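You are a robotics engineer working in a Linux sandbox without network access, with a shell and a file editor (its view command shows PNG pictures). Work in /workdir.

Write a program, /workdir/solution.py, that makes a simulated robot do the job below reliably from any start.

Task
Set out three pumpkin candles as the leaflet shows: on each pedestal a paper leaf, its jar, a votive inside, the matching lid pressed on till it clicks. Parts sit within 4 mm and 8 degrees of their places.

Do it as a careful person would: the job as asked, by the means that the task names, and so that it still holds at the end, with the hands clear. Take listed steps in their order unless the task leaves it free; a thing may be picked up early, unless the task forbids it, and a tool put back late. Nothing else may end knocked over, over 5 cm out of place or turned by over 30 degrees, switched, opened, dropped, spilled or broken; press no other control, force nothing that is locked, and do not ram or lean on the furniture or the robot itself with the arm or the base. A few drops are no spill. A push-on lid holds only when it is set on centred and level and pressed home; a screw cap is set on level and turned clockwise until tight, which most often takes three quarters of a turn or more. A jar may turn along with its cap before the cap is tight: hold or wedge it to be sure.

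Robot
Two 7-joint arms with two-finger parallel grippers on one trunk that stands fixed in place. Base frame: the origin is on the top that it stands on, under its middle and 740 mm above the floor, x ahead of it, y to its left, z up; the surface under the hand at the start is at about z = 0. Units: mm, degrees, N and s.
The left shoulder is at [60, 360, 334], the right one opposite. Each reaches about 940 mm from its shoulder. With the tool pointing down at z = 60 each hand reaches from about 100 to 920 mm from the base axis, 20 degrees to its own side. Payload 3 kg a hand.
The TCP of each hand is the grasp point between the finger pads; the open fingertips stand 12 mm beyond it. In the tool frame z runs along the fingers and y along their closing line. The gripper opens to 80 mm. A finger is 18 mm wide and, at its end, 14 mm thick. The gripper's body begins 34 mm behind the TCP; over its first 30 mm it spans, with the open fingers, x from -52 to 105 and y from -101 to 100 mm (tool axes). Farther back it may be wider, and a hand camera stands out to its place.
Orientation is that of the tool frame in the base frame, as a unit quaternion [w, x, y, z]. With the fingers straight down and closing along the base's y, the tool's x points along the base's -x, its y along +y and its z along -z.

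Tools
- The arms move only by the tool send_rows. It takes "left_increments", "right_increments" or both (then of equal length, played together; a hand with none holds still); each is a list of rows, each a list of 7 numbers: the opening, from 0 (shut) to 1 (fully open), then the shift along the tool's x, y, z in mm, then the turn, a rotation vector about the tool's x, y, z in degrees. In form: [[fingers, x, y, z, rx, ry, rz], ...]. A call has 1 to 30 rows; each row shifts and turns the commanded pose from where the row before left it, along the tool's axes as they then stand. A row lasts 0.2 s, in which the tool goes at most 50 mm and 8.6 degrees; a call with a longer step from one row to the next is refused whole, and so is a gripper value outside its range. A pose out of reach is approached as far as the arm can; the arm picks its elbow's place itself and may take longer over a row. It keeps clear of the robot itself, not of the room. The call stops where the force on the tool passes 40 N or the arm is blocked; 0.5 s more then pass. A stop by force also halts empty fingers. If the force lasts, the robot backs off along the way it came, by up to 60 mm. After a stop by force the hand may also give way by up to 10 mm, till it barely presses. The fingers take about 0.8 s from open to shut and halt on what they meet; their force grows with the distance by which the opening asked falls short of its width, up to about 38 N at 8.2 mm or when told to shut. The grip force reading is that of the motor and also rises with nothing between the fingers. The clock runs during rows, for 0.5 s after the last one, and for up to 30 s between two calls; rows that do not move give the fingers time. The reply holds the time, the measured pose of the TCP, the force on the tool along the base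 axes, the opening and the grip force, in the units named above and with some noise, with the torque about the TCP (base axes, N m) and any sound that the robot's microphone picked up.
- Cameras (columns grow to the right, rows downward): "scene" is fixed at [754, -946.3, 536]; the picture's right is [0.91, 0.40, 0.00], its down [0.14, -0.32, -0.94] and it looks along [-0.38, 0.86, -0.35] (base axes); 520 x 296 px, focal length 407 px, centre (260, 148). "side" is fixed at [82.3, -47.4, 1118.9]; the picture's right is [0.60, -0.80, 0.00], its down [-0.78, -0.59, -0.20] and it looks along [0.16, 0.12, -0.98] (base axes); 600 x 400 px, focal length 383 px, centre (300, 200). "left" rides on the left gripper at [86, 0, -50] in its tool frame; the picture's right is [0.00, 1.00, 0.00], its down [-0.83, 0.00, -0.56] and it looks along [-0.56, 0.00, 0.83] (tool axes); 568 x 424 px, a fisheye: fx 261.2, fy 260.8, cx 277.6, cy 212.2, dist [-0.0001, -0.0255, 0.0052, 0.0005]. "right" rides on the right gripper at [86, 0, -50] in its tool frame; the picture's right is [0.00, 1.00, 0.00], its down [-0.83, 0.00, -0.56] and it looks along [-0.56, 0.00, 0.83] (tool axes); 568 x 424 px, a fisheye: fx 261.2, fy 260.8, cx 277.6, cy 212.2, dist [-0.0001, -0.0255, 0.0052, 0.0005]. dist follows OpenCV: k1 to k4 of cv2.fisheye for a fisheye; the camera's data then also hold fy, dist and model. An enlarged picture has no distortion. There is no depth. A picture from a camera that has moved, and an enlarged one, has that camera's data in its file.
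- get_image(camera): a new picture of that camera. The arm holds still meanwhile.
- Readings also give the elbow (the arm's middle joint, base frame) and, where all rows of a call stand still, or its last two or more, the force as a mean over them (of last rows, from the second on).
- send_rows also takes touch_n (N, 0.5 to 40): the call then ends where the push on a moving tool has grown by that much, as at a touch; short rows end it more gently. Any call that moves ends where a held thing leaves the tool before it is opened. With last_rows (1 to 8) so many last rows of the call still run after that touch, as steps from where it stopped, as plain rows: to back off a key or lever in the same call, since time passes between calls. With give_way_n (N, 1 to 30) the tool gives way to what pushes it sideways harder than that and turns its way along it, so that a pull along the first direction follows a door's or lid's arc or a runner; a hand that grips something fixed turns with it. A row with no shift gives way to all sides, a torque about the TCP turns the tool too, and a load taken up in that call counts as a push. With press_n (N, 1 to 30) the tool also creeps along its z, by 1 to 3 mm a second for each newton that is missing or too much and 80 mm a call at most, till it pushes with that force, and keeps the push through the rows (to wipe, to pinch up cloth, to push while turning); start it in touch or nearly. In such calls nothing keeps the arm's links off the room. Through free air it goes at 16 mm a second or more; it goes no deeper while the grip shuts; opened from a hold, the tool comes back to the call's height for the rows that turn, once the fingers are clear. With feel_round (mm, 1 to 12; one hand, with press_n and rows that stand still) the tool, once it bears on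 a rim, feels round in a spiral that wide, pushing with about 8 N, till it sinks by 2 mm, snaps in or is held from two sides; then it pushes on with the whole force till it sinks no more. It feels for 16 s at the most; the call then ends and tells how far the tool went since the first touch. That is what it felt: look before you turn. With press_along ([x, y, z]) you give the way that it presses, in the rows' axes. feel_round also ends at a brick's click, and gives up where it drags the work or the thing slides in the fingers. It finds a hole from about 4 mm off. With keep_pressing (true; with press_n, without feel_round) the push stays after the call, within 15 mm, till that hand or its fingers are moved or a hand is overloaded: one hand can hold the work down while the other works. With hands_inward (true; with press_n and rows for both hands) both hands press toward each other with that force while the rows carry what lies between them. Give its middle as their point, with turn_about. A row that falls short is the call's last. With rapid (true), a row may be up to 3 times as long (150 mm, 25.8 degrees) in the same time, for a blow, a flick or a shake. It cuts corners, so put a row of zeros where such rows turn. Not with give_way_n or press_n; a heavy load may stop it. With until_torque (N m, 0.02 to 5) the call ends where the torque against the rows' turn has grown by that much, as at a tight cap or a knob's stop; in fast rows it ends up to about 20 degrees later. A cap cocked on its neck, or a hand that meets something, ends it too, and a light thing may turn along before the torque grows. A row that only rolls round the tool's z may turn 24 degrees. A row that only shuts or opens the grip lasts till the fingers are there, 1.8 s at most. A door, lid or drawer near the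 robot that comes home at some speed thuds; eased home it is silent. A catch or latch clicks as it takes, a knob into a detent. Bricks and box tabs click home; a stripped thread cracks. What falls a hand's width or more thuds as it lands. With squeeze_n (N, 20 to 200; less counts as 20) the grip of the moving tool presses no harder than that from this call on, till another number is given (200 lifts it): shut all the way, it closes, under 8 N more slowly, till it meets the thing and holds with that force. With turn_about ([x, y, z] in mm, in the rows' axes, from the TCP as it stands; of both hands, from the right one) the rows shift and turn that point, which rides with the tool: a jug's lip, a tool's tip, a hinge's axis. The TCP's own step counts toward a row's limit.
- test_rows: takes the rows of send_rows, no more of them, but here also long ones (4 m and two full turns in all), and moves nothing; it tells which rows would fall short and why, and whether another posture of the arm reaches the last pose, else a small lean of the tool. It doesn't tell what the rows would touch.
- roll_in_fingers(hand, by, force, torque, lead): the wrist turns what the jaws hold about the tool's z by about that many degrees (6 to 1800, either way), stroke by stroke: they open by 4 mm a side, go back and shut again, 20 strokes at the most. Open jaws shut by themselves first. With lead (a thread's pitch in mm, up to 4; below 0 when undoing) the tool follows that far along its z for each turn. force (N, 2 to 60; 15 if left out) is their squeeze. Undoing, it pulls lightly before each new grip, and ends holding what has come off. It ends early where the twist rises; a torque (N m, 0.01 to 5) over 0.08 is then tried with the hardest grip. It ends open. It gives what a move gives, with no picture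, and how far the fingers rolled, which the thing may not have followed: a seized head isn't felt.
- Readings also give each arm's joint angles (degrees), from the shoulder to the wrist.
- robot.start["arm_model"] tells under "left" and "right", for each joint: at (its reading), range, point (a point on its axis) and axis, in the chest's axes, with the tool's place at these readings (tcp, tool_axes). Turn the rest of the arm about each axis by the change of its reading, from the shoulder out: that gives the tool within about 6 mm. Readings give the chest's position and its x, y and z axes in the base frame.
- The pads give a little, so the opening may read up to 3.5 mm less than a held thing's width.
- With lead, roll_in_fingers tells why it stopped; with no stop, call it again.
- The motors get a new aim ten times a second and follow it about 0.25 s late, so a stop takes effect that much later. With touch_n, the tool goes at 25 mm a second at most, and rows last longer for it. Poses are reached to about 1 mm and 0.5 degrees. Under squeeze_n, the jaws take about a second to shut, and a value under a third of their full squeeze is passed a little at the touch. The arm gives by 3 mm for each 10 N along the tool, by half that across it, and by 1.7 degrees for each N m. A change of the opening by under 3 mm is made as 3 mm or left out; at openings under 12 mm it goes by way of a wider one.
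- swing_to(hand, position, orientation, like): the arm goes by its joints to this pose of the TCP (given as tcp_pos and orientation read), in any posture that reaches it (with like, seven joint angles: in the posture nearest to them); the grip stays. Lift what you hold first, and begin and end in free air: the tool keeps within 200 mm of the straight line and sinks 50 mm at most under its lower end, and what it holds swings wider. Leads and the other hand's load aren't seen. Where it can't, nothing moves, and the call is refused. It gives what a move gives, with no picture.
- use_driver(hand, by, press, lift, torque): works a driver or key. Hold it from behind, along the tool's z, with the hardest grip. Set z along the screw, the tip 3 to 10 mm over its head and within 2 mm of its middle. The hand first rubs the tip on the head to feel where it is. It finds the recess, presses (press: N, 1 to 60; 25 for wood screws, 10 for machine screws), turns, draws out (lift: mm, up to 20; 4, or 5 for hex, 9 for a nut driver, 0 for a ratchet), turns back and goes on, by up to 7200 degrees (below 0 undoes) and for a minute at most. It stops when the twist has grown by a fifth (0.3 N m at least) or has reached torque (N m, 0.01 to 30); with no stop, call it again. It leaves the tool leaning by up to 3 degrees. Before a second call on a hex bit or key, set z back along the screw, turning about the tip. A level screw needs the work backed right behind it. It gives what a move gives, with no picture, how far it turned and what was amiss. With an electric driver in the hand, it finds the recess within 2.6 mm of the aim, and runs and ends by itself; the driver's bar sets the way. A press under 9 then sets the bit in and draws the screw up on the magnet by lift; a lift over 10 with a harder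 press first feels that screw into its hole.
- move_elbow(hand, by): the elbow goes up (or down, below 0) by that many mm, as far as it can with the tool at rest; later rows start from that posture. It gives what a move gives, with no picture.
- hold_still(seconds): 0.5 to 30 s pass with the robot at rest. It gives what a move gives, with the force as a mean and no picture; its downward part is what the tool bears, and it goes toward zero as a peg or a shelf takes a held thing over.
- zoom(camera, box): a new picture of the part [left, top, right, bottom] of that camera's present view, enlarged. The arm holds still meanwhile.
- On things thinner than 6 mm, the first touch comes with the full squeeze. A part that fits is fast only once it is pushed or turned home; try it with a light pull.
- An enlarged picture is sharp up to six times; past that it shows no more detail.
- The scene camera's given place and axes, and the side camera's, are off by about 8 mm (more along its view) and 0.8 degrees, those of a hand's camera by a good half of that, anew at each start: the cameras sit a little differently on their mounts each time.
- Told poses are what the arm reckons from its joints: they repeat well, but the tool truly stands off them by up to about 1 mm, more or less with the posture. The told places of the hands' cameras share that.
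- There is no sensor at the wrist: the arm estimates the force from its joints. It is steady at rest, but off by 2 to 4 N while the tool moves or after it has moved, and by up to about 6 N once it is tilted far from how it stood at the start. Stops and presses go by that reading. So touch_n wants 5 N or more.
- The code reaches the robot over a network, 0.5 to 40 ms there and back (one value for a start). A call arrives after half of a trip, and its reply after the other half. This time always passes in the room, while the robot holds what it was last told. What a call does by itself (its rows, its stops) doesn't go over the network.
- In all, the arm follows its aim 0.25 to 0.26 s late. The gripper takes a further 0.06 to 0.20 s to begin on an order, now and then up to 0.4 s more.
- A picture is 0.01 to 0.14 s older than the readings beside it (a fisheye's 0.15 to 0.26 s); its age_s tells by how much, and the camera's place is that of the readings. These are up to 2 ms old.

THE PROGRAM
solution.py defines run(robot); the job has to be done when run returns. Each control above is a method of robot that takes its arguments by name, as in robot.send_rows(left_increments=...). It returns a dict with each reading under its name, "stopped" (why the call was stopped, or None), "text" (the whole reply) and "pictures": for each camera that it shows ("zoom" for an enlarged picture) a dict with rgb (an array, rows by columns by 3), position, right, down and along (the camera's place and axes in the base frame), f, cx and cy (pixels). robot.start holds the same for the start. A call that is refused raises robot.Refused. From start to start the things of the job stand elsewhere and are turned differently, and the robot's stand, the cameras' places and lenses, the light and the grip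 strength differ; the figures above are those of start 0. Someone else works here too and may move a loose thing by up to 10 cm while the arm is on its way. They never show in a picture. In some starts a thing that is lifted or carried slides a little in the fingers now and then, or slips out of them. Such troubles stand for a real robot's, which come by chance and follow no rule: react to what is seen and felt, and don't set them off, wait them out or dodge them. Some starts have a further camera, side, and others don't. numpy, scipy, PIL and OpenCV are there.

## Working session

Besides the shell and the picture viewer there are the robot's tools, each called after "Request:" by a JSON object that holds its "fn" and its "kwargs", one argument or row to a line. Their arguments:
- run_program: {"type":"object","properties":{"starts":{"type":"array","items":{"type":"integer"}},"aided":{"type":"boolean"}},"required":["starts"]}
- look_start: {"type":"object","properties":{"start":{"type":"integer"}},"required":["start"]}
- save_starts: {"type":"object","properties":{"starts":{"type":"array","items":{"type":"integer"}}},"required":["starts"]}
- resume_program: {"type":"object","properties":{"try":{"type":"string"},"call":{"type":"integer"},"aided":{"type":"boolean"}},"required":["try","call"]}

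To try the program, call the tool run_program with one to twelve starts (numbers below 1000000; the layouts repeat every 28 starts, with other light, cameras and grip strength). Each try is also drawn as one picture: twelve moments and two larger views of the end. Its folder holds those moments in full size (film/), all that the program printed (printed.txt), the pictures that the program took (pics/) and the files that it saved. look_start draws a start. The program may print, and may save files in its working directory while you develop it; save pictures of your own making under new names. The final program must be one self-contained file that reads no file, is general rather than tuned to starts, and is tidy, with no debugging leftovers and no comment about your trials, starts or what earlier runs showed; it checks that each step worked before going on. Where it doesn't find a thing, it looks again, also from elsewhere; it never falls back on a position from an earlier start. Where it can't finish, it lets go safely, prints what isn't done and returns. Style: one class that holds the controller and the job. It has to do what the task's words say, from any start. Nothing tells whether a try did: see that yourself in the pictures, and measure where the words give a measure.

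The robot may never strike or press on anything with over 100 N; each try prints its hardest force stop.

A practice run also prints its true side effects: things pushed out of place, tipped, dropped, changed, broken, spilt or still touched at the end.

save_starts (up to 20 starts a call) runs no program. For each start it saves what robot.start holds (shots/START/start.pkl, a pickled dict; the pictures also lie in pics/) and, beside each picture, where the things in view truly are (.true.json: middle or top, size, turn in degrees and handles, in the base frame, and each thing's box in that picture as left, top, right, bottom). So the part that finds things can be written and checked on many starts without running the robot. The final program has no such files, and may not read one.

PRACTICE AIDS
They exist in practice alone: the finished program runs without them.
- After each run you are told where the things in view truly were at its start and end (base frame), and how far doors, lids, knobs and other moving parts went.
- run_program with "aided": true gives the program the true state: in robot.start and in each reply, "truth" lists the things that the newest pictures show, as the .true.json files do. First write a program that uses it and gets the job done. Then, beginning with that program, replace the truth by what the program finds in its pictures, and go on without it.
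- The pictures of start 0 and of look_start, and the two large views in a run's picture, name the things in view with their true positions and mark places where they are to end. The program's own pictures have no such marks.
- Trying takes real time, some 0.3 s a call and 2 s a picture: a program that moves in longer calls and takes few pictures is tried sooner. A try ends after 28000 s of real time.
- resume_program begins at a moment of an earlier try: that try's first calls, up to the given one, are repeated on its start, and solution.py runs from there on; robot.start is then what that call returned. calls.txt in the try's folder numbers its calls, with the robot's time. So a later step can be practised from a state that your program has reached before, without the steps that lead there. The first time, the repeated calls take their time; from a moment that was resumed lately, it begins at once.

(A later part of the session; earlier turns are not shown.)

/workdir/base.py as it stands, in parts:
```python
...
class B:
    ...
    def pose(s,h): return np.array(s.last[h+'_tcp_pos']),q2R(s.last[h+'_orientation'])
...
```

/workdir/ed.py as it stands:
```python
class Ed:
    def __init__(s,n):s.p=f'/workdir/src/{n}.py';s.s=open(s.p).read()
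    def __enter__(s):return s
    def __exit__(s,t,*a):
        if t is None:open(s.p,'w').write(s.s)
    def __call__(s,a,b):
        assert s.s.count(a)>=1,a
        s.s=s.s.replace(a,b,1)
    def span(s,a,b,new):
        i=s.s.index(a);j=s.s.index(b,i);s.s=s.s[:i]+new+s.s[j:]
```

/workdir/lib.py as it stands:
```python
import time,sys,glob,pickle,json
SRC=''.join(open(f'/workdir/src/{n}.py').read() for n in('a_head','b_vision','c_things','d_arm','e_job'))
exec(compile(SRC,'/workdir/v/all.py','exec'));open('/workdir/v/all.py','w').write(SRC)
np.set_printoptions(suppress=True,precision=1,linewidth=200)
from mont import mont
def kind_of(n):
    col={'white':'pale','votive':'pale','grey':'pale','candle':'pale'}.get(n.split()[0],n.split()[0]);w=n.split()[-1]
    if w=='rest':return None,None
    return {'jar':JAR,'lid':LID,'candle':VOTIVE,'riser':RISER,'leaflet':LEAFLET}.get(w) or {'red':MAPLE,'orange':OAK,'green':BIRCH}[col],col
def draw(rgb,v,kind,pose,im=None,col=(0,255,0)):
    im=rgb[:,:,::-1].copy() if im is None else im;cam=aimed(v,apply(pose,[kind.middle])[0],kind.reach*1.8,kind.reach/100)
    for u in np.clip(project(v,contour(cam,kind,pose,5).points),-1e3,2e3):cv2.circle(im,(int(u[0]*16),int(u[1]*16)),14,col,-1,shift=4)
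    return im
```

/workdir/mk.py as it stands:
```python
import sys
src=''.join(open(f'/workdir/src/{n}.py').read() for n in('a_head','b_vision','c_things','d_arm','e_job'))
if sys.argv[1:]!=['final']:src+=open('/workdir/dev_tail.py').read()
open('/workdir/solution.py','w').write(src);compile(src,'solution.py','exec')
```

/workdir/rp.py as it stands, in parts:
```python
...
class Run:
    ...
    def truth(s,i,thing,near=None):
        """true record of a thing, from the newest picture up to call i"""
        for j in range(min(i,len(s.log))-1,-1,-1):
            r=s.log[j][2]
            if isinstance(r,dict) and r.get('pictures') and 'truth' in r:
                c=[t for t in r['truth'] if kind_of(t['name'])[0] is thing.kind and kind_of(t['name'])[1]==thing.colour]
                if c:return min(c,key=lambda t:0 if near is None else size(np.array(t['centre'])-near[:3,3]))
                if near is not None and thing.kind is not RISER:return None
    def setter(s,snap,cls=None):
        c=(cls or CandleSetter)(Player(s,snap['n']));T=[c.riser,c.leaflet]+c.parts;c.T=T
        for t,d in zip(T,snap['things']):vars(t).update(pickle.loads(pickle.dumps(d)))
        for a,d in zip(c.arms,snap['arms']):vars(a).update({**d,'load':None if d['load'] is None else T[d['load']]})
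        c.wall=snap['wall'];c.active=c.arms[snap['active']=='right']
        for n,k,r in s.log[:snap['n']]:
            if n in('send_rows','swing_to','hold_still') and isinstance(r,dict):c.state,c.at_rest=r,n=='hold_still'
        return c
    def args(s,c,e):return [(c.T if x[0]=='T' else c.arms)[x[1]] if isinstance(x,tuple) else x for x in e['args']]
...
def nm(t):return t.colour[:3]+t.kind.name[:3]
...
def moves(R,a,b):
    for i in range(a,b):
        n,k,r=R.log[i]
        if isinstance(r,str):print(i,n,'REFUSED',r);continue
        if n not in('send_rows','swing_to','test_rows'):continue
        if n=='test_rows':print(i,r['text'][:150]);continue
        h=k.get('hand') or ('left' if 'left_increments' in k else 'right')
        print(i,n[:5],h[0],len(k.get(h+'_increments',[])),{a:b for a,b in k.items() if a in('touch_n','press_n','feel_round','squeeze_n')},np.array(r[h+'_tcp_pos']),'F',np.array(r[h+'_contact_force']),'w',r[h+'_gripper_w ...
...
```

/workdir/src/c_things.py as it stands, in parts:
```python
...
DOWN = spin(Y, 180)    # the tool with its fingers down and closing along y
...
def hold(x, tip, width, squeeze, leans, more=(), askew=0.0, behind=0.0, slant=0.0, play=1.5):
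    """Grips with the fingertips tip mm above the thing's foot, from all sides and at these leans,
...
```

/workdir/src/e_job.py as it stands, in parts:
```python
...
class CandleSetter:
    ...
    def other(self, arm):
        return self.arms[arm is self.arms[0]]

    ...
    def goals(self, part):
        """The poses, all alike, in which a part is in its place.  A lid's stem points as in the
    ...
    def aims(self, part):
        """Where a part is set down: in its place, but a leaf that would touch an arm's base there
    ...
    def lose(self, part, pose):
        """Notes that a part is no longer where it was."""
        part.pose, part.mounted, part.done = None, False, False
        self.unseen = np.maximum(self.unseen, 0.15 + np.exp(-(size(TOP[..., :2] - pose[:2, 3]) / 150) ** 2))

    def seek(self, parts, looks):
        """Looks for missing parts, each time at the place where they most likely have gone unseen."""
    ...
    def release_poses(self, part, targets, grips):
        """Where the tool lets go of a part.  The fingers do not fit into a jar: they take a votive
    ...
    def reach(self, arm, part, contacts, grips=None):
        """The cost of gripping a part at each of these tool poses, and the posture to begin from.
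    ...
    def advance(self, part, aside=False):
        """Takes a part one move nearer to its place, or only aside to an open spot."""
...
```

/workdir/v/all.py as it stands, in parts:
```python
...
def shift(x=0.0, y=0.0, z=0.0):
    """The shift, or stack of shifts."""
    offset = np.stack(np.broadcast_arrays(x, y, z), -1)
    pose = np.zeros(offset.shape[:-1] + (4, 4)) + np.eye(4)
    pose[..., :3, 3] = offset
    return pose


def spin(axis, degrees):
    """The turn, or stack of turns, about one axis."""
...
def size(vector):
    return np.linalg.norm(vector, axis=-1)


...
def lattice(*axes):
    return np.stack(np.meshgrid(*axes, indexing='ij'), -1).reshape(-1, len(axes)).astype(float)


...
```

```bash
cd /workdir; cat > t_near.py <<'EOF'
from rp import *
R=Run('015_start47')
e=[e for e in R.events if e['name']=='advance' and 'error' in e][0]
c=R.setter(e['before']);p=R.args(c,e)[0];print(nm(p),p.pose[:3,3])
for xy in((78,46),(79,50),(78,42)):
  for op in(64,50):
    p.kind.hold.opening=op;p.pose=shift(*xy)
    H=p.kind.hold
    for arm in c.arms:
        t=time.time();cost,b=c.reach(arm,p,p.pose@H.grips,H.grips)
        ok=np.flatnonzero(np.isfinite(cost))
        lean,yaw,tip=lattice(range(-45,91,7),range(0,360,6),(19.5,)).T;a=np.radians(lean)
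        G=shift(0,0,tip+12*abs(np.cos(a))+9*abs(np.sin(a)))@spin(Z,yaw)@spin(Y,lean)@DOWN
        t1=time.time();cf,b=c.reach(arm,p,p.pose@G,G);k=np.flatnonzero(np.isfinite(cf));k=k[cf[k].argsort()]
        print(xy,op,arm.name,[(int(H.stance[i]),int(H.yaw[i]),round(float(cost[i]))) for i in ok][:5],f'{t1-t:.1f}s fine',len(k),[(int(lean[i]),int(yaw[i]),round(float(cf[i]))) for i in k[:4]],f'{time.time()-t1:.1f}s')
EOF
python t_near.py
```

```text
palvot [78.1 45.9 -0. ]
(78, 46) 64 left [(7, 54, 14)] 0.1s fine 4 [(39, 354, 4), (46, 354, 4), (53, 348, 6), (53, 354, 6)] 0.3s
(78, 46) 64 right [(7, 54, 11)] 0.1s fine 4 [(39, 354, 4), (46, 354, 5), (53, 348, 6), (53, 354, 6)] 0.2s
(78, 46) 50 left [(7, 54, 14)] 0.1s fine 5 [(39, 354, 4), (46, 354, 4), (46, 348, 4), (53, 348, 5)] 0.2s
(78, 46) 50 right [(7, 54, 11)] 0.1s fine 5 [(39, 354, 4), (46, 354, 4), (46, 348, 5), (53, 348, 6)] 0.3s
(79, 50) 64 left [(6, 234, 9)] 0.1s fine 11 [(39, 354, 4), (46, 354, 5), (39, 0, 5), (53, 348, 6)] 0.2s
(79, 50) 64 right [(6, 234, 6)] 0.1s fine 8 [(39, 354, 4), (39, 0, 4), (46, 354, 5), (-31, 234, 6)] 0.2s
(79, 50) 50 left [(6, 234, 9)] 0.1s fine 12 [(39, 354, 3), (46, 348, 4), (46, 354, 4), (53, 348, 5)] 0.2s
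(79, 50) 50 right [(6, 234, 6)] 0.1s fine 9 [(39, 354, 3), (39, 0, 4), (46, 354, 4), (46, 348, 5)] 0.2s
(78, 42) 64 left [(7, 54, 13)] 0.1s fine 4 [(46, 354, 5), (53, 354, 6), (53, 348, 6), (60, 354, 8)] 0.2s
(78, 42) 64 right [(7, 54, 10)] 0.1s fine 4 [(46, 354, 5), (53, 354, 6), (53, 348, 6), (60, 354, 9)] 0.2s
(78, 42) 50 left [(7, 54, 13)] 0.1s fine 5 [(46, 348, 4), (46, 354, 5), (53, 348, 5), (53, 354, 6)] 0.2s
(78, 42) 50 right [(7, 54, 10)] 0.1s fine 5 [(46, 354, 5), (46, 348, 5), (53, 354, 6), (53, 348, 6)] 0.2s
```

```bash
cd /workdir; python - <<'EOF'
from ed import Ed
with Ed('c_things') as r:
    r.span("def hold(","FINGERTIPS =",'''def hold(x, tip, width, squeeze, leans, more=(), askew=0.0, behind=0.0, slant=0.0, play=1.5):
    """Grips with the fingertips tip mm above the thing's foot, from all sides and at these leans,
    which raise the camera when above zero; more lists further pairs of lean and tip.  askew is the
    cost of closing along x instead of y, behind that of having the camera on the side of -x.
    The fingers close squarely on a stem that slants toward x, and it turns by about play in them.
    The grips come as a coarse set and, for tight spots, as a fine one."""
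    sets = []
    for chosen, step in ((leans, 18), (range(min(leans), max(leans), 7), 6)):
        stances = np.array([(lean, tip) for lean in chosen] + list(more))
        stance, yaw = lattice(range(len(stances)), range(0, 360, step)).T
        lean, low = stances[stance.astype(int)].T
        across = np.sin(np.radians(yaw))
        height = low + 12 * np.abs(np.cos(np.radians(lean))) + 9 * np.abs(np.sin(np.radians(lean)))
        grips = shift(x, 0, height) @ spin(Z, yaw) @ spin(X, slant * across) @ spin(Y, lean) @ DOWN
        cost = (lean / 30) ** 2 + 0.3 * (lean < 0) + 2 * (yaw % 18 > 0)
        sets.append(Record(grips=grips, stance=stance, yaw=yaw,
                           cost=cost + askew * across ** 2 + behind * (np.abs(yaw - 180) > 90)))
    return Record(sets=sets, grips=sets[0].grips, width=width, squeeze=squeeze, play=play, opening=min(80, width + 28))


''')
with Ed('e_job') as r:
    r.span("    def plan(self","        if not leavers:",'''    def choices(self, part, grips):
        """Each arm with each of a set of grips, and what it costs to take and to leave a part so."""
        period = 360 / len(self.goals(part))
        alike = (grips.stance[:, None] == grips.stance) & ((grips.yaw[:, None] - grips.yaw) % period == 0)
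        contacts, releases = part.pose @ grips.grips, self.release_poses(part, self.aims(part)[0], grips.grips)
        steep = np.where(np.abs(contacts[:, 2, 1]) > 0.35, np.inf, 3 * (1 + contacts[:, 2, 2]))
        for arm in self.arms:
            takes, begin = self.reach(arm, part, contacts, grips.grips)
            leaves = np.where(alike, self.reach(arm, part, releases, grips.grips)[0], np.inf).min(1)
            for grip, posture, take, leave in zip(grips.grips, begin, takes + steep + grips.cost, leaves + grips.cost):
                yield Record(arm=arm, grip=grip, posture=posture, take=take, leave=leave, spots=None)

    def plan(self, part, aside=False):
        """Chooses the arm and the grip for a part.  If no good grip serves both where it lies and at
        its place, it is first set down at a spot from which one does.  None if no grip reaches it."""
        choices = []
        for grips in part.kind.hold.sets:
            choices += self.choices(part, grips)
            takers = sorted((c for c in choices if np.isfinite(c.take)), key=lambda c: c.take)
            leavers = sorted((c for c in choices if np.isfinite(c.leave)), key=lambda c: c.leave)
            if takers and leavers and max(takers[0].take, leavers[0].leave) < 12:
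                break
''')
    r.span("        for arm, handle in product(self.arms, riders if part.level else [part]):","        cost, posture, grip, arm, handle = min(",
'''        for fine, arm, handle in product((0, 1), self.arms, riders if part.level else [part]):
            if fine and min(choice[0] for choice in choices) < 12:
                break
            grips = handle.kind.hold.sets[fine]
            cost, begin = self.reach(arm, handle, handle.pose @ grips.grips)
            cost += self.reach(arm, handle, correction @ handle.pose @ grips.grips)[0] + grips.cost
            choices.append((cost.min(), begin[cost.argmin()], grips.grips[cost.argmin()], arm, handle))
''')
    r("""        else:
            raise RuntimeError('no grip reaches it')

    def attempt""","""        else:
            self.make_room(part, aside)
            raise RuntimeError('no grip reaches it')

    def make_room(self, part, aside):
        \"\"\"Moves a loose neighbour away from a part that no grip reaches, and has that looked for anew.\"\"\"
        near = [other for other in self.parts if other is not part and other.pose is not None and not other.mounted
                and size(other.pose[:3, 3] - part.pose[:3, 3]) < 130]
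        if near and not aside:
            self.advance(near[part.tries % len(near)], True)
        self.lose(part, part.pose)

    def attempt""")
EOF
cat tp.sh; cat t_plan*.py | head -60
```

```text
export OMP_NUM_THREADS=1; A=($@); n=$((${#A[@]}/2))
(timeout 550 python t_plan.py ${A[@]:0:$n} 2>&1| awk '!s[$0]++' > /tmp/a.txt &  timeout 550 python t_plan.py ${A[@]:$n} 2>&1| awk '!s[$0]++' > /tmp/b.txt; wait); cat /tmp/a.txt /tmp/b.txt | sed -E 's/[a-zA-Z]{4}:[lr][0-9]+\/[0-5]\+[0-5] //g' | tr '\n' ' ' | sed 's/==/\n==/g; s/All three candles are set out./OK/g'
from lib import *
from tr import truth
class Fake:
    Refused=KeyError
    def __init__(s,st):s.start=st;s.st={k:v for k,v in st.items() if k!='pictures'};s.st['stopped']=None;s.t=0;s.n=0
    def set(s,arm,q):
        T=tool_pose(arm,q);h=arm.name;s.st={**s.st,h+'_joint angles':list(q),h+'_tcp_pos':list(T[:3,3]),h+'_orientation':list(Rotation.from_matrix(T[:3,:3]).as_quat(scalar_first=True))}
    def swing_to(s,hand,position,orientation,like):
        arm=s.c.arms[hand=='right'];s.t+=.7+np.abs(s.c.joints(arm)-like).max()/35;s.n+=1;s.set(arm,np.array(like));return s.st
    def test_rows(s,**k):return {'text':'every row is in reach'}
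    def send_rows(s,**k):
        for arm in s.c.arms:
            rows=k.get(arm.name+'_increments')
            if not rows:continue
            T=s.c.tool(arm);W=[]
            for r in rows:T=T@nudged(np.eye(4),np.array(r[1:],float));W.append(T)
            q,ok=follow(arm,s.c.joints(arm)[None],np.array(W)[None]);s.set(arm,q[0,-1]);s.t+=.5+.2*len(rows)
            s.st[arm.name+'_gripper_width']=max(rows[-1][0]*80,s.w)
            if k.get('press_n',0)>10:s.c.clicked=True
        return s.st
class Sim(CandleSetter):
    def seek(c,*a):pass
    def survey(c,posture):
        for t in c.T:
            k,col=kind_of(t['name'])
            if k is None:continue
            P=shift(*t['centre'][:2],max(0,t['centre'][2]-14) if k.name=='leaf' else 0)@spin(Z,t['yaw'])
            pass
            if k is JAR and t['tilt']>45:P=shift(*t['centre'][:2])@spin(Z,156)@shift(-24,0,27)@spin(Y,87)@spin(Z,18)
            th=next(x for x in [c.riser,c.leaflet]+c.parts if x.kind is k and x.colour==col and x.pose is None);th.pose=P
        c.wall=c.riser.pose[1,3]+ 650 if c.riser.pose[1,3]>0 else 534
        for p in c.parts:
            if p.pose is None:p.pose=c.goals(p)[0];p.done=True
        c.raised=[p.pose[:3,3] for p in c.things() if p.pose[2,3]>5]
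        for a in c.arms:c.robot.set(a,PARKED)
    def find_at(c,arm,part,pose,slack,level=False):return pose
    def measure_grip(c,arm):return True
    def see_riser(c,arm):return c.riser.pose
    def drag(c,part):c.log.append('DRAG');super().drag(part)
    def measure_support(c,arm,part):return c.aims(part)
    def plan(c,part,aside=False):
        r=super().plan(part,aside)
        if r is None:return r
        c.robot.w=part.kind.hold.width
        l=np.degrees(np.arccos(np.clip(-r.grip[2,2],-1,1)))
        c.log.append(f"{c.describe(part)[:3]}{part.kind.name[0].upper()}:{r.arm.name[0]}{l:.0f}"+(f"/{r.take:.0f}+{r.leave:.0f}" if r.spots is None else f"/{r.take:.0f}>>"));return r
for s in map(int,sys.argv[1:]):
    f=Fake(pickle.load(open(f'shots/{s}/start.pkl','rb')));c=f.c=Sim(f);c.T=truth(s);c.log=[];t=time.time();print('==',s,end=' ');c.run()
    print('  ',' '.join(c.log),f'| cpu {time.time()-t:.0f} robot {f.t:.0f} swings {f.n}',flush=True)
```

```bash
cd /workdir; python - <<'EOF'
from ed import Ed
with Ed('e_job') as r:
    r("from a part that no grip reaches, and has that looked for anew.","from a part that no grip reaches, and looks at that anew.")
    r("""            self.advance(near[part.tries % len(near)], True)
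        self.lose(part, part.pose)
""","""            self.advance(near[part.tries % len(near)], True)
        self.lose(part, part.pose)
        self.seek([part], 4)
""")
EOF
bash tp.sh $(seq 0 27)
```

```text
== 0 OK    greL:l45/6+3 oraL:l45/6+5 | cpu 18 robot 287 swings 73 
== 1 OK    DRAG | cpu 19 robot 286 swings 67 
== 2 OK    whiJ:l30/6+1 | cpu 16 robot 280 swings 68 
== 3 OK    | cpu 18 robot 289 swings 67 
== 4 OK    whiJ:r95/22>> whiJ:l45/7+4 | cpu 20 robot 312 swings 77 
== 5 OK    | cpu 18 robot 263 swings 62 
== 6 OK    | cpu 13 robot 273 swings 63 
== 7 OK    bluL:l31/6+4 | cpu 14 robot 266 swings 59 
== 8 OK    oraL:l30/8+5 | cpu 16 robot 276 swings 69 
== 9 OK    oraL:l15/6+1 whiL:r30/4>> | cpu 18 robot 297 swings 78 
== 10 OK    DRAG oraL:r24/4>> whiL:r59/8+7 | cpu 20 robot 303 swings 72 
== 11 OK    | cpu 17 robot 276 swings 61 
== 12 OK    | cpu 16 robot 260 swings 58 
== 13 OK    | cpu 16 robot 277 swings 66 
== 14 OK    oraL:r15/9+5 | cpu 17 robot 281 swings 66 
== 15 OK    greL:l45/4+6 oraL:l45/11+7 | cpu 19 robot 310 swings 82 
== 16 OK    oraL:l45/9+6 | cpu 16 robot 271 swings 66 
== 17 OK    | cpu 18 robot 290 swings 67 
== 18 OK    | cpu 17 robot 261 swings 69 
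== 19 OK    votV:l45/7>> redL:l0/0>> oraL:l45/6+4 whiL:r20/6+8 bluL:l26/4>> | cpu 21 robot 402 swings 114 
== 20 OK    oraJ:r24/7+2 | cpu 15 robot 277 swings 65 
== 21 OK    | cpu 17 robot 249 swings 56 
== 22 OK    DRAG | cpu 19 robot 279 swings 68 
== 23 OK    DRAG | cpu 18 robot 319 swings 82 
== 24 OK    whiL:r29/8>> bluL:l15/6+1 | cpu 17 robot 288 swings 69 
== 25 OK    | cpu 16 robot 285 swings 75 
== 26 OK    | cpu 17 robot 288 swings 66 
== 27 OK    DRAG oraL:l45/6+6 | cpu 19 robot 299 swings 84 
```

```bash
cd /workdir; python mk.py
```

```text
(no output)
```

Request:
{"fn": "run_program", "kwargs": {
  "starts": [32,116,47,131,122,135],
  "aided": true
}}

```text
start 32: the program ran to its end; ended at 568 s after 431 calls; force stops 0; side effects: none; picture: runs/017_start32/film.png
truly, at the start (base frame, mm): grey candle riser middle [335.0, 156.0, 38.0], turned -88.0 degrees; red maple paper leaf middle [521.0, 489.0, 23.0], turned -81.0 degrees; white pumpkin jar middle [194.0, 316.0, 29.0], turned -70.0 degrees; votive candle middle [332.0, -124.0, 19.0], turned -72.0 degrees; orange oak paper leaf middle [113.0, 518.0, 24.0], turned -63.0 degrees; blue pumpkin jar middle [172.0, 196.0, 24.0], turned -48.0 degrees; votive candle middle [144.0, -40.0, 19.0], turned 28.0 degrees; green birch paper leaf middle [350.0, 482.0, 26.0], turned -105.0 degrees; orange pumpkin jar middle [202.0, 88.0, 24.0], turned 112.0 degrees; votive candle middle [241.0, -271.0, 19.0], turned 112.0 degrees; white jar lid middle [409.0, -205.0, 25.0], turned -34.0 degrees; blue jar lid middle [454.0, 37.0, 25.0], turned -39.0 degrees; orange jar lid middle [586.0, -223.0, 25.0], turned 161.0 degrees; candle leaflet middle [641.0, 156.0, 133.0], turned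 -101.0 degrees
truly, at the end (base frame, mm): grey candle riser middle [335.0, 156.0, 38.0], turned -88.0 degrees; red maple paper leaf middle [326.0, 293.0, 54.0], turned 168.0 degrees; white pumpkin jar middle [330.0, 291.0, 65.0], turned 19.0 degrees; votive candle middle [336.0, 157.0, 101.0], turned 10.0 degrees; orange oak paper leaf middle [335.0, 156.0, 89.0], turned -167.0 degrees; blue pumpkin jar middle [336.0, 156.0, 100.0], turned -14.0 degrees; votive candle middle [341.0, 22.0, 82.0], turned 72.0 degrees; green birch paper leaf middle [336.0, 20.0, 70.0], turned -158.0 degrees; orange pumpkin jar middle [341.0, 22.0, 81.0], turned 165.0 degrees; votive candle middle [329.0, 291.0, 66.0], turned 120.0 degrees; white jar lid middle [330.0, 291.0, 107.0], turned -87.0 degrees; blue jar lid middle [336.0, 156.0, 142.0], turned -88.0 degrees; orange jar lid middle [341.0, 22.0, 123.0], turned -87.0 degrees
white jar: no grip reaches it
votive for the blue jar: the fingers did not close on it
votive for the blue jar: the votive for the blue jar is not where it was
All three candles are set out.

start 116: the program ran to its end; ended at 602 s after 451 calls; force stops 0; side effects: none; picture: runs/017_start116/film.png
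truly, at the start (base frame, mm): grey candle riser middle [335.0, 156.0, 38.0], turned -88.0 degrees; red maple paper leaf middle [521.0, 489.0, 23.0], turned -81.0 degrees; white pumpkin jar middle [194.0, 316.0, 29.0], turned -70.0 degrees; votive candle middle [332.0, -124.0, 19.0], turned -72.0 degrees; blue pumpkin jar middle [172.0, 196.0, 24.0], turned -48.0 degrees; votive candle middle [144.0, -40.0, 19.0], turned 28.0 degrees; green birch paper leaf middle [350.0, 482.0, 26.0], turned -105.0 degrees; orange pumpkin jar middle [202.0, 88.0, 24.0], turned 112.0 degrees; votive candle middle [241.0, -271.0, 19.0], turned 112.0 degrees; white jar lid middle [409.0, -205.0, 25.0], turned -34.0 degrees; blue jar lid middle [454.0, 37.0, 25.0], turned -39.0 degrees; orange jar lid middle [586.0, -223.0, 25.0], turned 161.0 degrees; candle leaflet middle [641.0, 156.0, 133.0], turned -101.0 degrees
truly, at the end (base frame, mm): grey candle riser middle [335.0, 156.0, 38.0], turned -88.0 degrees; red maple paper leaf middle [326.0, 292.0, 54.0], turned 167.0 degrees; white pumpkin jar middle [329.0, 292.0, 65.0], turned 22.0 degrees; votive candle middle [336.0, 156.0, 101.0], turned -26.0 degrees; orange oak paper leaf middle [335.0, 156.0, 89.0], turned -168.0 degrees; blue pumpkin jar middle [336.0, 156.0, 100.0], turned -14.0 degrees; votive candle middle [330.0, 291.0, 66.0], turned 20.0 degrees; green birch paper leaf middle [337.0, 20.0, 70.0], turned -158.0 degrees; orange pumpkin jar middle [341.0, 22.0, 81.0], turned 165.0 degrees; votive candle middle [341.0, 23.0, 82.0], turned 137.0 degrees; white jar lid middle [329.0, 291.0, 108.0], turned -87.0 degrees; blue jar lid middle [336.0, 156.0, 142.0], turned -87.0 degrees; orange jar lid middle [341.0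, 22.0, 123.0], turned -86.0 degrees
white jar: no grip reaches it
white jar: it sits 3.5 mm and 0 degrees off
All three candles are set out.

start 47: the program ran to its end; ended at 734 s after 561 calls; force stops 0; side effects: none; picture: runs/017_start47/film.png
truly, at the start (base frame, mm): grey candle riser middle [217.0, 241.0, 38.0], turned -87.0 degrees; red maple paper leaf middle [517.0, 612.0, 24.0], turned 145.0 degrees; white pumpkin jar middle [132.0, -129.0, 24.0], turned 64.0 degrees; votive candle middle [416.0, -189.0, 19.0], turned -120.0 degrees; orange oak paper leaf middle [106.0, 518.0, 22.0], turned -9.0 degrees; blue pumpkin jar middle [364.0, 301.0, 24.0], turned 113.0 degrees; votive candle middle [415.0, -53.0, 19.0], turned 84.0 degrees; green birch paper leaf middle [319.0, 585.0, 26.0], turned 96.0 degrees; orange pumpkin jar middle [62.0, 208.0, 24.0], turned 177.0 degrees; votive candle middle [79.0, 50.0, 19.0], turned -99.0 degrees; white jar lid middle [333.0, -86.0, 25.0], turned 55.0 degrees; blue jar lid middle [180.0, -234.0, 25.0], turned 137.0 degrees; orange jar lid middle [360.0, 77.0, 25.0], turned 40.0 degrees; candle leaflet middle [556.0, 217.0, 133.0], turned -89.0 degrees; leaf rest middle [329.0, 539.0, 8.0], turned -80.0 degrees
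truly, at the end (base frame, mm): grey candle riser middle [217.0, 241.0, 38.0], turned -87.0 degrees; red maple paper leaf middle [207.0, 377.0, 54.0], turned 163.0 degrees; white pumpkin jar middle [210.0, 375.0, 65.0], turned 24.0 degrees; votive candle middle [210.0, 373.0, 66.0], turned -133.0 degrees; orange oak paper leaf middle [216.0, 241.0, 89.0], turned -167.0 degrees; blue pumpkin jar middle [216.0, 240.0, 100.0], turned -122.0 degrees; votive candle middle [218.0, 239.0, 101.0], turned -142.0 degrees; green birch paper leaf middle [219.0, 105.0, 70.0], turned -157.0 degrees; orange pumpkin jar middle [226.0, 106.0, 81.0], turned 165.0 degrees; votive candle middle [225.0, 105.0, 82.0], turned -160.0 degrees; white jar lid middle [210.0, 375.0, 107.0], turned -88.0 degrees; blue jar lid middle [216.0, 240.0, 142.0], turned -85.0 degrees; orange jar lid middle [226.0, 106.0, 123.0], turned -88.0 degrees
votive for the orange jar: the way down is not clear
votive for the orange jar: the way down is not clear
red leaf: it sits 2.3 mm and 4 degrees off
red leaf: it sits 1.8 mm and 5 degrees off
orange leaf: the way down is not clear
orange jar: the way down is not clear
blue jar: it sits 0.9 mm and 5 degrees off
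All three candles are set out.

start 131: the program ran to its end; ended at 704 s after 534 calls; force stops 0; side effects: none; picture: runs/017_start131/film.png
truly, at the start (base frame, mm): grey candle riser middle [217.0, 241.0, 38.0], turned -87.0 degrees; red maple paper leaf middle [517.0, 612.0, 24.0], turned 145.0 degrees; white pumpkin jar middle [132.0, -129.0, 24.0], turned 64.0 degrees; votive candle middle [416.0, -189.0, 19.0], turned -120.0 degrees; orange oak paper leaf middle [106.0, 518.0, 22.0], turned -9.0 degrees; blue pumpkin jar middle [364.0, 301.0, 24.0], turned 113.0 degrees; votive candle middle [415.0, -53.0, 19.0], turned 84.0 degrees; green birch paper leaf middle [319.0, 585.0, 26.0], turned 96.0 degrees; orange pumpkin jar middle [62.0, 208.0, 24.0], turned 177.0 degrees; votive candle middle [79.0, 50.0, 19.0], turned -99.0 degrees; white jar lid middle [333.0, -86.0, 25.0], turned 55.0 degrees; blue jar lid middle [180.0, -234.0, 25.0], turned 137.0 degrees; orange jar lid middle [360.0, 77.0, 25.0], turned 40.0 degrees; candle leaflet middle [556.0, 217.0, 133.0], turned -89.0 degrees; leaf rest middle [329.0, 539.0, 8.0], turned -80.0 degrees
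truly, at the end (base frame, mm): grey candle riser middle [217.0, 241.0, 38.0], turned -87.0 degrees; red maple paper leaf middle [208.0, 378.0, 54.0], turned 164.0 degrees; white pumpkin jar middle [211.0, 376.0, 65.0], turned 21.0 degrees; votive candle middle [224.0, 104.0, 82.0], turned -61.0 degrees; orange oak paper leaf middle [216.0, 242.0, 89.0], turned -167.0 degrees; blue pumpkin jar middle [217.0, 241.0, 100.0], turned -158.0 degrees; votive candle middle [218.0, 241.0, 101.0], turned 134.0 degrees; green birch paper leaf middle [220.0, 106.0, 70.0], turned -157.0 degrees; orange pumpkin jar middle [225.0, 106.0, 81.0], turned 165.0 degrees; votive candle middle [210.0, 377.0, 66.0], turned -153.0 degrees; white jar lid middle [210.0, 376.0, 107.0], turned -87.0 degrees; blue jar lid middle [217.0, 241.0, 142.0], turned -86.0 degrees; orange jar lid middle [225.0, 106.0, 123.0], turned -89.0 degrees
red leaf: the red leaf is not where it was
red leaf: it sits 3.0 mm and 4 degrees off
orange leaf: the way down is not clear
orange jar: the way down is not clear
All three candles are set out.

start 122: the program ran to its end; ended at 525 s after 412 calls; force stops 0; side effects: none; picture: runs/017_start122/film.png
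truly, at the start (base frame, mm): grey candle riser middle [323.0, -106.0, 38.0], turned -89.0 degrees; red maple paper leaf middle [383.0, 204.0, 30.0], turned -82.0 degrees; white pumpkin jar middle [192.0, -345.0, 24.0], turned -109.0 degrees; votive candle middle [172.0, -168.0, 19.0], turned -25.0 degrees; orange oak paper leaf middle [57.0, 200.0, 25.0], turned -120.0 degrees; blue pumpkin jar middle [145.0, -69.0, 24.0], turned -135.0 degrees; votive candle middle [530.0, -390.0, 19.0], turned 130.0 degrees; green birch paper leaf middle [250.0, 193.0, 30.0], turned -84.0 degrees; orange pumpkin jar middle [101.0, 21.0, 24.0], turned -179.0 degrees; votive candle middle [450.0, -551.0, 19.0], turned 19.0 degrees; white jar lid middle [131.0, -480.0, 25.0], turned -164.0 degrees; blue jar lid middle [333.0, -557.0, 25.0], turned -106.0 degrees; orange jar lid middle [350.0, -423.0, 25.0], turned 55.0 degrees; candle leaflet middle [679.0, -110.0, 133.0], turned -91.0 degrees
truly, at the end (base frame, mm): grey candle riser middle [323.0, -106.0, 38.0], turned -89.0 degrees; red maple paper leaf middle [318.0, 29.0, 54.0], turned 166.0 degrees; white pumpkin jar middle [321.0, 27.0, 65.0], turned -125.0 degrees; orange oak paper leaf middle [322.0, -107.0, 89.0], turned -169.0 degrees; blue pumpkin jar middle [323.0, -106.0, 100.0], turned -86.0 degrees; votive candle middle [325.0, -241.0, 82.0], turned 161.0 degrees; green birch paper leaf middle [320.0, -243.0, 70.0], turned -160.0 degrees; orange pumpkin jar middle [325.0, -241.0, 81.0], turned 160.0 degrees; votive candle middle [323.0, -106.0, 101.0], turned 83.0 degrees; white jar lid middle [321.0, 27.0, 107.0], turned -92.0 degrees; blue jar lid middle [323.0, -106.0, 142.0], turned -89.0 degrees;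 orange jar lid middle [325.0, -241.0, 123.0], turned -88.0 degrees
orange leaf: the way down is not clear
All three candles are set out.

start 135: the program ran to its end; ended at 549 s after 432 calls; force stops 0; side effects: none; picture: runs/017_start135/film.png
truly, at the start (base frame, mm): grey candle riser middle [295.0, -217.0, 38.0], turned 95.0 degrees; red maple paper leaf middle [488.0, 239.0, 28.0], turned -102.0 degrees; white pumpkin jar middle [462.0, -33.0, 24.0], turned -98.0 degrees; votive candle middle [503.0, -386.0, 19.0], turned 60.0 degrees; orange oak paper leaf middle [80.0, 192.0, 14.0], turned -77.0 degrees; blue pumpkin jar middle [149.0, -152.0, 24.0], turned 43.0 degrees; votive candle middle [434.0, -114.0, 19.0], turned -27.0 degrees; green birch paper leaf middle [247.0, 306.0, 24.0], turned 79.0 degrees; orange pumpkin jar middle [124.0, 13.0, 24.0], turned 154.0 degrees; votive candle middle [474.0, -186.0, 19.0], turned 136.0 degrees; white jar lid middle [378.0, -578.0, 25.0], turned 88.0 degrees; blue jar lid middle [622.0, -475.0, 25.0], turned -2.0 degrees; orange jar lid middle [401.0, -494.0, 25.0], turned -176.0 degrees; candle leaflet middle [656.0, -113.0, 133.0], turned -94.0 degrees
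truly, at the end (base frame, mm): grey candle riser middle [295.0, -217.0, 38.0], turned 95.0 degrees; red maple paper leaf middle [311.0, -353.0, 54.0], turned -10.0 degrees; white pumpkin jar middle [308.0, -352.0, 65.0], turned -155.0 degrees; votive candle middle [309.0, -353.0, 66.0], turned 140.0 degrees; orange oak paper leaf middle [295.0, -216.0, 89.0], turned 16.0 degrees; blue pumpkin jar middle [296.0, -216.0, 100.0], turned -84.0 degrees; votive candle middle [296.0, -214.0, 101.0], turned -23.0 degrees; green birch paper leaf middle [285.0, -81.0, 70.0], turned 26.0 degrees; orange pumpkin jar middle [281.0, -83.0, 81.0], turned 130.0 degrees; votive candle middle [281.0, -83.0, 82.0], turned -164.0 degrees; white jar lid middle [308.0, -352.0, 107.0], turned 96.0 degrees; blue jar lid middle [296.0, -216.0, 142.0], turned 96.0 degrees; orange jar lid middle [281.0, -83.0, 123.0], turned 96.0 degrees
orange leaf: the way down is not clear
orange leaf: the way down is not clear
orange leaf: the orange leaf is not where it was
orange leaf: the way down is not clear
All three candles are set out.
```

```bash
cd /workdir; python sc.py 017; python rp.py 017_start116 0 500 | grep -A14 'no grip' | head -50; python rp.py 017_start116 330 500 | cut -c1-130
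```

```text
017_start116 0.8/0 1.7/2 1.6/1 | 1.8/0 1.6/1 1.6/2 | 0.9/0 1.0/2 1.0/1 | t=0
017_start122 1.2/0 2.0/0 2.0/3 | 1.0/1 0.4/3 0.4/1 | 0.8/0 0.0/3 0.0/0 | t=0
017_start131 2.1/4 1.1/0 0.2/0 | 1.7/0 1.0/0 1.0/2 | 1.2/0 0.0/1 0.0/1 | t=0
017_start135 1.1/0 1.3/2 1.3/1 | 2.5/1 2.3/1 2.3/1 | 1.2/1 1.4/1 1.4/1 | t=0
017_start32 1.5/1 0.3/1 0.3/1 | 0.9/0 1.6/1 1.6/1 | 0.9/1 1.0/2 1.0/0 | t=0
017_start47 0.7/5 0.8/3 0.8/1 | 1.0/0 1.9/0 1.9/1 | 0.2/0 1.4/1 1.4/2 | t=0
     !! no grip reaches it
  61 find_at   l redlea  -0.2  0.9  0.6 y  0.0 t  9/9
  70 measure_g l redlea  -0.1 -0.5  0.6 y  0.5 t  0/0 | blind   0.1 -0.2  0.7 y  0.4 t  0/0 
  71 see_riser l riser    0.4 -0.1 -0.6 y  0.4 t  0/0
  80 see_riser l riser    0.4 -0.0 -0.6 y  0.4 t  0/0
--
  81 find_at   l redlea   0.5 -0.0 -0.0 y  0.5 t  0/0
  85 find_at   l grelea   1.1  1.5 -2.1 y  0.2 t  9/11
  94 measure_g l grelea   0.1 -0.1  0.0 y  0.7 t  2/2 | blind   0.9  0.3 -2.3 y  0.5 t  0/2 
  95 see_riser l riser   -0.2  0.1 -0.6 y  0.5 t  0/0
 104 see_riser l riser    0.1  0.6 -0.6 y  0.4 t  0/0
--
 105 find_at   l grelea   0.5 -0.4 -0.1 y  0.6 t  0/0
 111 find_at   l oralea   0.8 -0.4  0.2 y -0.4 t 14/14
 121 measure_g l oralea  -1.0 -0.3  0.4 y  0.1 t  0/0 | blind  -1.2 -0.3  0.0 y  0.2 t  0/0 
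 333 measure_g l palvot   0.3 -0.9  0.2 y  0.0 t  0/0 | blind  -0.0 -0.2  0.2 y  0.0 t  0/0 
 334 find_at   l blujar   0.5  0.4 -0.2 y -0.7 t  0/0
 343 see_riser l riser    0.3  0.1 -0.6 y  0.4 t  0/0
--
 344 find_at   l palvot   0.4  0.3 -0.1 y  0.0 t  0/0
 350 find_at   r pallid   0.6 -0.1  0.2 y -1.8 t  0/0
 360 measure_g r pallid   0.4 -0.4  1.4 y -1.2 t  0/1 | blind   0.4 -0.3  0.3 y -1.5 t  0/1 
 361 find_at   r paljar   0.6  0.5  0.1 y -0.4 t  0/0
 372 see_riser r riser    0.6  0.5 -0.6 y  0.5 t  0/0
 373 find_at   r pallid   0.0 -0.4 -1.0 y  0.8 t  0/0
 374 find_at   r redlea   1.3  0.5  0.1 y  0.5 t  0/0
 378 find_at   r pallid  -0.0  1.0 -0.9 y -2.1 t  0/0
 389 see_riser r riser    0.4  1.1 -0.6 y  0.4 t  0/0
 390 find_at   r pallid   0.3  0.6 -0.8 y  0.9 t  0/0
--
 391 find_at   r redlea   1.1  0.9  0.1 y  0.5 t  0/0
 396 find_at   r oralid   0.5  0.5 -0.0 y -1.5 t  0/0
 406 measure_g r oralid  -0.2  0.3  0.6 y -1.5 t  0/0 | blind   0.1  0.6  0.1 y -1.5 t  0/0 
 407 find_at   r orajar   0.1  0.2 -0.2 y -1.6 t  0/0
 417 see_riser r riser    0.6  0.5 -0.6 y  0.5 t  0/0
 418 find_at   r oralid   0.0  0.7 -0.1 y -0.6 t  0/0
--
 419 find_at   r grelea   0.8 -0.0 -0.2 y  0.4 t  0/0
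 426 find_at   l blulid   0.2  0.1 -0.1 y -0.2 t  0/0
 435 measure_g l blulid   0.4 -0.1 -0.1 y -0.8 t  0/0 | blind  -0.0  0.4 -0.3 y -0.3 t  0/0 
 436 find_at   l blujar   0.5  0.6 -0.2 y -0.7 t  0/0
 446 see_riser l riser    0.6  0.2 -0.6 y  0.4 t  0/0
 447 find_at   l blulid   0.1  0.1 -0.1 y -0.1 t  0/0
 448 find_at   l oralea   0.7  0.6 -0.1 y  0.6 t  0/0
```

```bash
cd /workdir; python rp.py 017_start131 40 135| cut -c1-130; echo; python rp.py 017_start135 40 190| cut -c1-130
```

```text
  43 calibrate l riser   -0.0  0.8 -0.6 y  0.1 t  0/0 [ 2.8 -3.7  6.3 -0.4  0.3  0.1] 
--
  52 scan      l redlea   1.1  3.7 -2.5 y -0.2 t 12/12
  52 scan      l grelea  -0.9  3.9 -5.9 y -0.0 t 10/11
  52 scan      l oralea  -1.5  3.0 -1.4 y  0.6 t  8/9
  52 scan      l orajar   0.5  1.9 -0.0 y -0.2 t  0/0
  52 scan      l blujar  -0.2  1.9 -0.0 y -0.6 t  0/0
  58 find_at   l redlea None
     !! the red leaf is not where it was
--
  62 scan      l redlea  -1.1  0.1 -0.0 y  0.2 t  0/0
  66 find_at   l redlea  -1.3 -0.0 -0.1 y  0.1 t  0/0
  78 measure_g l redlea   0.1  1.1 -0.5 y -0.1 t  2/2 | blind  -0.2  1.0 -1.2 y  0.2 t  0/2 
--
  86 find_at   l redlea  -0.4  1.2 -0.1 y -0.3 t  0/0
  93 find_at   r redlea  -0.6 -0.7  0.0 y -0.1 t  0/0
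 104 measure_g r redlea  -0.4 -0.3  0.2 y -0.2 t  0/0 | blind  -0.5 -0.6 -0.1 y  0.1 t  0/0 
 105 see_riser r riser   -0.3 -0.9 -0.6 y  0.2 t  0/0
 114 see_riser r riser   -0.1 -1.0 -0.6 y  0.3 t  0/0
--
 115 find_at   r redlea  -0.2 -0.4 -0.1 y -0.1 t  0/0
 122 find_at   l grelea  -0.5 -1.1 -0.8 y -0.0 t 12/11
 132 measure_g l grelea  -0.3 -0.1  0.2 y -0.2 t  1/2 | blind   0.0 -0.3 -1.7 y  0.1 t  0/2 
 133 see_riser l riser   -1.1  0.7 -0.6 y  0.1 t  0/0

  45 calibrate l riser   -0.6 -0.4 -0.7 y  0.4 t  0/0 [-6.2 -0.4  6.8  0.1 -0.   0. ] 
--
  52 scan      l redlea   0.7  0.8 -2.4 y -0.1 t 17/17
  52 scan      l grelea  -2.9 -1.6 -6.0 y -0.3 t  7/9
  52 scan      l oralea  -0.7 -0.1  0.0 y  0.4 t  0/0
  57 find_at   l redlea   1.1 -0.1  0.4 y -0.0 t 17/17
  72 measure_g l redlea  -0.4  0.7  0.8 y  0.1 t  0/0 | blind  -0.3  0.6  0.5 y  0.4 t  0/0 
  73 see_riser l riser   -0.8  0.2 -0.7 y  0.6 t  0/0
  82 see_riser l riser   -0.2 -0.5 -0.7 y  0.5 t  0/0
--
  83 find_at   l redlea  -0.1 -0.5 -0.1 y  0.5 t  0/0
  90 find_at   r grelea   0.2  0.8 -1.9 y -0.1 t  8/9
 102 measure_g r grelea   1.1  0.1 -1.6 y -0.6 t  0/2 | blind   1.1  0.1 -1.6 y -0.6 t  0/2 
 103 see_riser r riser    1.6 -0.4 -0.7 y  0.6 t  0/0
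 112 see_riser r riser    1.0 -0.7 -0.7 y  0.6 t  0/0
--
 113 find_at   r grelea   0.4  0.2 -0.3 y  0.1 t  0/0
 118 find_at   r oralea   0.2  0.3  0.0 y  0.4 t  0/0
--
     !! the way down is not clear
 123 find_at   r oralea   0.0  0.5  0.0 y  0.4 t  0/0
--
     !! the way down is not clear
 130 find_at   r oralea   0.4  0.9  0.0 y  0.3 t  0/0
 138 find_at   r oralea None
     !! the orange leaf is not where it was
--
 142 scan      r oralea   0.8  0.6 -0.0 y -0.4 t  0/0
 147 find_at   r oralea   0.6  0.0 -0.0 y -0.3 t  0/0
--
     !! the way down is not clear
 156 find_at   r oralea   1.5 -0.4 -0.0 y -0.3 t  0/0
 167 measure_g r oralea   0.4 -0.4  0.6 y  0.3 t  0/3 | blind   0.4 -0.4  0.6 y  0.3 t  0/3 
 168 see_riser r riser    1.2  0.4 -0.7 y  0.4 t  0/0
 177 see_riser r riser    0.7 -0.2 -0.7 y  0.4 t  0/0
--
 178 find_at   r oralea   1.1  0.4 -0.2 y -0.0 t  0/0
 185 find_at   l paljar  -0.0 -0.6  0.0 y -2.0 t  0/0
```

```bash
cd /workdir; python - <<'EOF'
from rp import *
R=Run('017_start116');moves(R,358,392)
for i in(360,372,377,389,len(R.log)-1):
    print(i,[(t['name'],t['centre'],t['tilt'],t['yaw']) for t in R.log[i][2].get('truth',[]) if 'white' in t['name']])
print([t for t in R.log[389][2]['truth'] if 'white' in t['name']])
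for d in sorted(glob.glob('runs/01[3457]*')):
    R=Run(d);o=[]
    for e in R.events:
        if e['name']=='press':
            s=''
            for i in range(e['before']['n']-1,e['after']['n']):
                n,k,r=R.log[i];h='left' if 'left_increments' in k else 'right'
                s+=f"{r[h+'_contact_force'][2]:.0f}{'*' if r.get('heard') else ''},"
            c=R.setter(e['before']);p=c.active.load;t=R.truth(e['after']['n']+16,p,c.goals(p)[0])
            o.append(s+(f" {t['centre'][2]-25-42-p.pedestal.top:.1f}" if t else '?'))
    print(d[5:],' | '.join(o))
EOF
```

```text
361 every row is in reach
362 send_ r 4 {'touch_n': 12} [329.5 288.1 147.8] F [-0.9  1.   0.4] w 8.6  
363 send_ r 2 {'touch_n': 8} [329.5 288.4 124.6] F [0.  0.2 0.8] w 8.6  
364 send_ r 6 {'touch_n': 6} [329.6 288.6 120.5] F [-1.2  0.   2.1] w 8.6 stopped in row 5 (right hand): the force on the tool changed by as much as was asked; the commanded pose now lies on the row's line, as far along as the tool got 
365 send_ r 6 {'press_n': 18} [329.9 289.5 120.4] F [-3.  -2.6 17.1] w 8.6  
366 send_ r 6 {'press_n': 26, 'feel_round': 3} [333.2 289.7 120.1] F [-2.7  3.5  7.9] w 8.6  
367 send_ r 1 {} [333.2 289.6 120.1] F [-0.8  1.5 -0.1] w 37.6  snap
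368 send_ r 5 {} [331.2 286.4 203. ] F [-0.6  1.4 -0.3] w 37.6  
369 swing r 0 {} [308.7 278.8 257.4] F [1.1 0.1 0.9] w 37.6  
374 send_ r 1 {} [308.6 278.9 257.3] F [1.2 0.1 0.9] w 37.6  
375 swing r 0 {} [333.1 288.9 208.3] F [-0.9  1.3  1.4] w 37.6  
378 every row is in reach
379 send_ r 3 {'touch_n': 12} [332.5 290.2 148.1] F [-1.   1.4  2.1] w 37.6  
380 send_ r 2 {'touch_n': 8} [332.6 290.7 125.5] F [-1.2  1.   1.5] w 37.6  
381 send_ r 2 {'touch_n': 8} [332.7 290.9 118.4] F [-2.   1.5  0.9] w 37.6  
382 send_ r 1 {'squeeze_n': 200} [332.8 290.9 118.4] F [-1.8  1.6  1. ] w 8.7  
383 send_ r 5 {'touch_n': 10} [329.3 289.3 118.6] F [-2.1  1.3  0.7] w 8.7  
384 send_ r 1 {} [329.3 289.2 118.6] F [-1.9  1.   0.7] w 37.6  
385 send_ r 5 {} [329.7 288.9 208. ] F [-2.6  1.  -0.4] w 37.6  
386 swing r 0 {} [308.7 280.5 257.8] F [-0.7  0.8 -1. ] w 37.6  
391 send_ r 1 {} [308.6 280.6 257.5] F [-0.8  0.8 -1.1] w 37.6  
360 [('white pumpkin jar', [329.0, 291.0, 65.0], 0, 21.0), ('white jar lid', [329.0, 291.0, 197.0], 1, -86.0)]
372 [('white pumpkin jar', [333.0, 293.0, 65.0], 0, 22.0), ('white jar lid', [333.0, 293.0, 108.0], 0, -87.0)]
377 [('white pumpkin jar', [333.0, 293.0, 65.0], 0, 22.0), ('white jar lid', [333.0, 293.0, 108.0], 0, -87.0)]
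389 [('white pumpkin jar', [329.0, 292.0, 65.0], 0, 22.0), ('white jar lid', [329.0, 291.0, 108.0], 0, -87.0)]
451 [('white pumpkin jar', [329.0, 292.0, 65.0], 0, 22.0), ('white jar lid', [329.0, 291.0, 108.0], 0, -87.0)]
[{'name': 'white pumpkin jar', 'centre': [329.0, 292.0, 65.0], 'size': [59.0, 59.0, 48.0], 'yaw': 22.0, 'tilt': 0, 'foot_top_z': [41.0, 89.0]}, {'name': 'white jar lid', 'centre': [329.0, 291.0, 108.0], 'size': [53.0, 53.0, 50.0], 'yaw': -87.0, 'tilt': 0, 'foot_top_z': [83.0, 134.0]}]
013_start60 2,15*, 0.0 | 1,18*, 0.0
013_start66 2,18*, 0.0 | 3,17*, 0.0 | 1,19*, 0.0
013_start75 1,20*, 0.0 | 2,17*, 0.0
013_start79 3,21*, 0.0 | 2,18*, 0.0 | 4,17*, 0.0
014_start103 1,17,3*, 0.0 | 2,16*, 0.0
014_start106 2,17,10, 1.0 | 3,18*, 0.0 | 1,17*, 0.0 | -0,16*, 0.0
014_start108 1,18*, 0.0 | 1,16*, 0.0
014_start85 1,18*, 0.0 | 3,18*, 0.0 | 2,18*, 0.0
014_start88 1,17*, 0.0 | 2,18*, 0.0
014_start89 -2,15*, 0.0 | 1,18*, 0.0 | 0,18*, 0.0
014_start93 2,16*, 0.0 | 1,18*, 0.0 | 2,18*, 0.0
014_start99 1,17*, 0.0 | 1,17,1*, 0.0 | 3,17*, 0.0
015_start108 1,18*, 0.0 | 2,15*, 0.0 | 2,17*, 0.0
015_start32 -1,18*, 0.0 | -1,16*, 0.0
015_start43 0,17*, 0.0 | 2,18*, 0.0 | 1,16*, 0.0
015_start47 -0,17,6, 1.0 | -2,17,6, 1.0 | 0,16*, 0.0 | 4,17,14, 1.0 | 4,18,3*, 0.0
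015_start50 3,17*, 0.0 | 3,15*, 0.0 | 2,17*, 0.0
015_start52 1,15*, 0.0 | 0,19*, 0.0 | 2,17*, 0.0
017_start116 2,17,8, 1.0 | 3,16*, 0.0 | 2,18*, 0.0
017_start122 3,18*, 0.0 | 0,17*, 0.0 | 0,17*, 0.0
017_start131 2,16*, 0.0 | 0,16*, 0.0 | 0,17*, 0.0
017_start135 1,19*, 0.0 | 0,17*, 0.0 | 3,20*, 0.0
017_start32 0,18*, 0.0 | -2,17*, 0.0 | 1,18*, 0.0
017_start47 0,18*, 0.0 | 1,18*, 0.0 | 1,17*, 0.0
```

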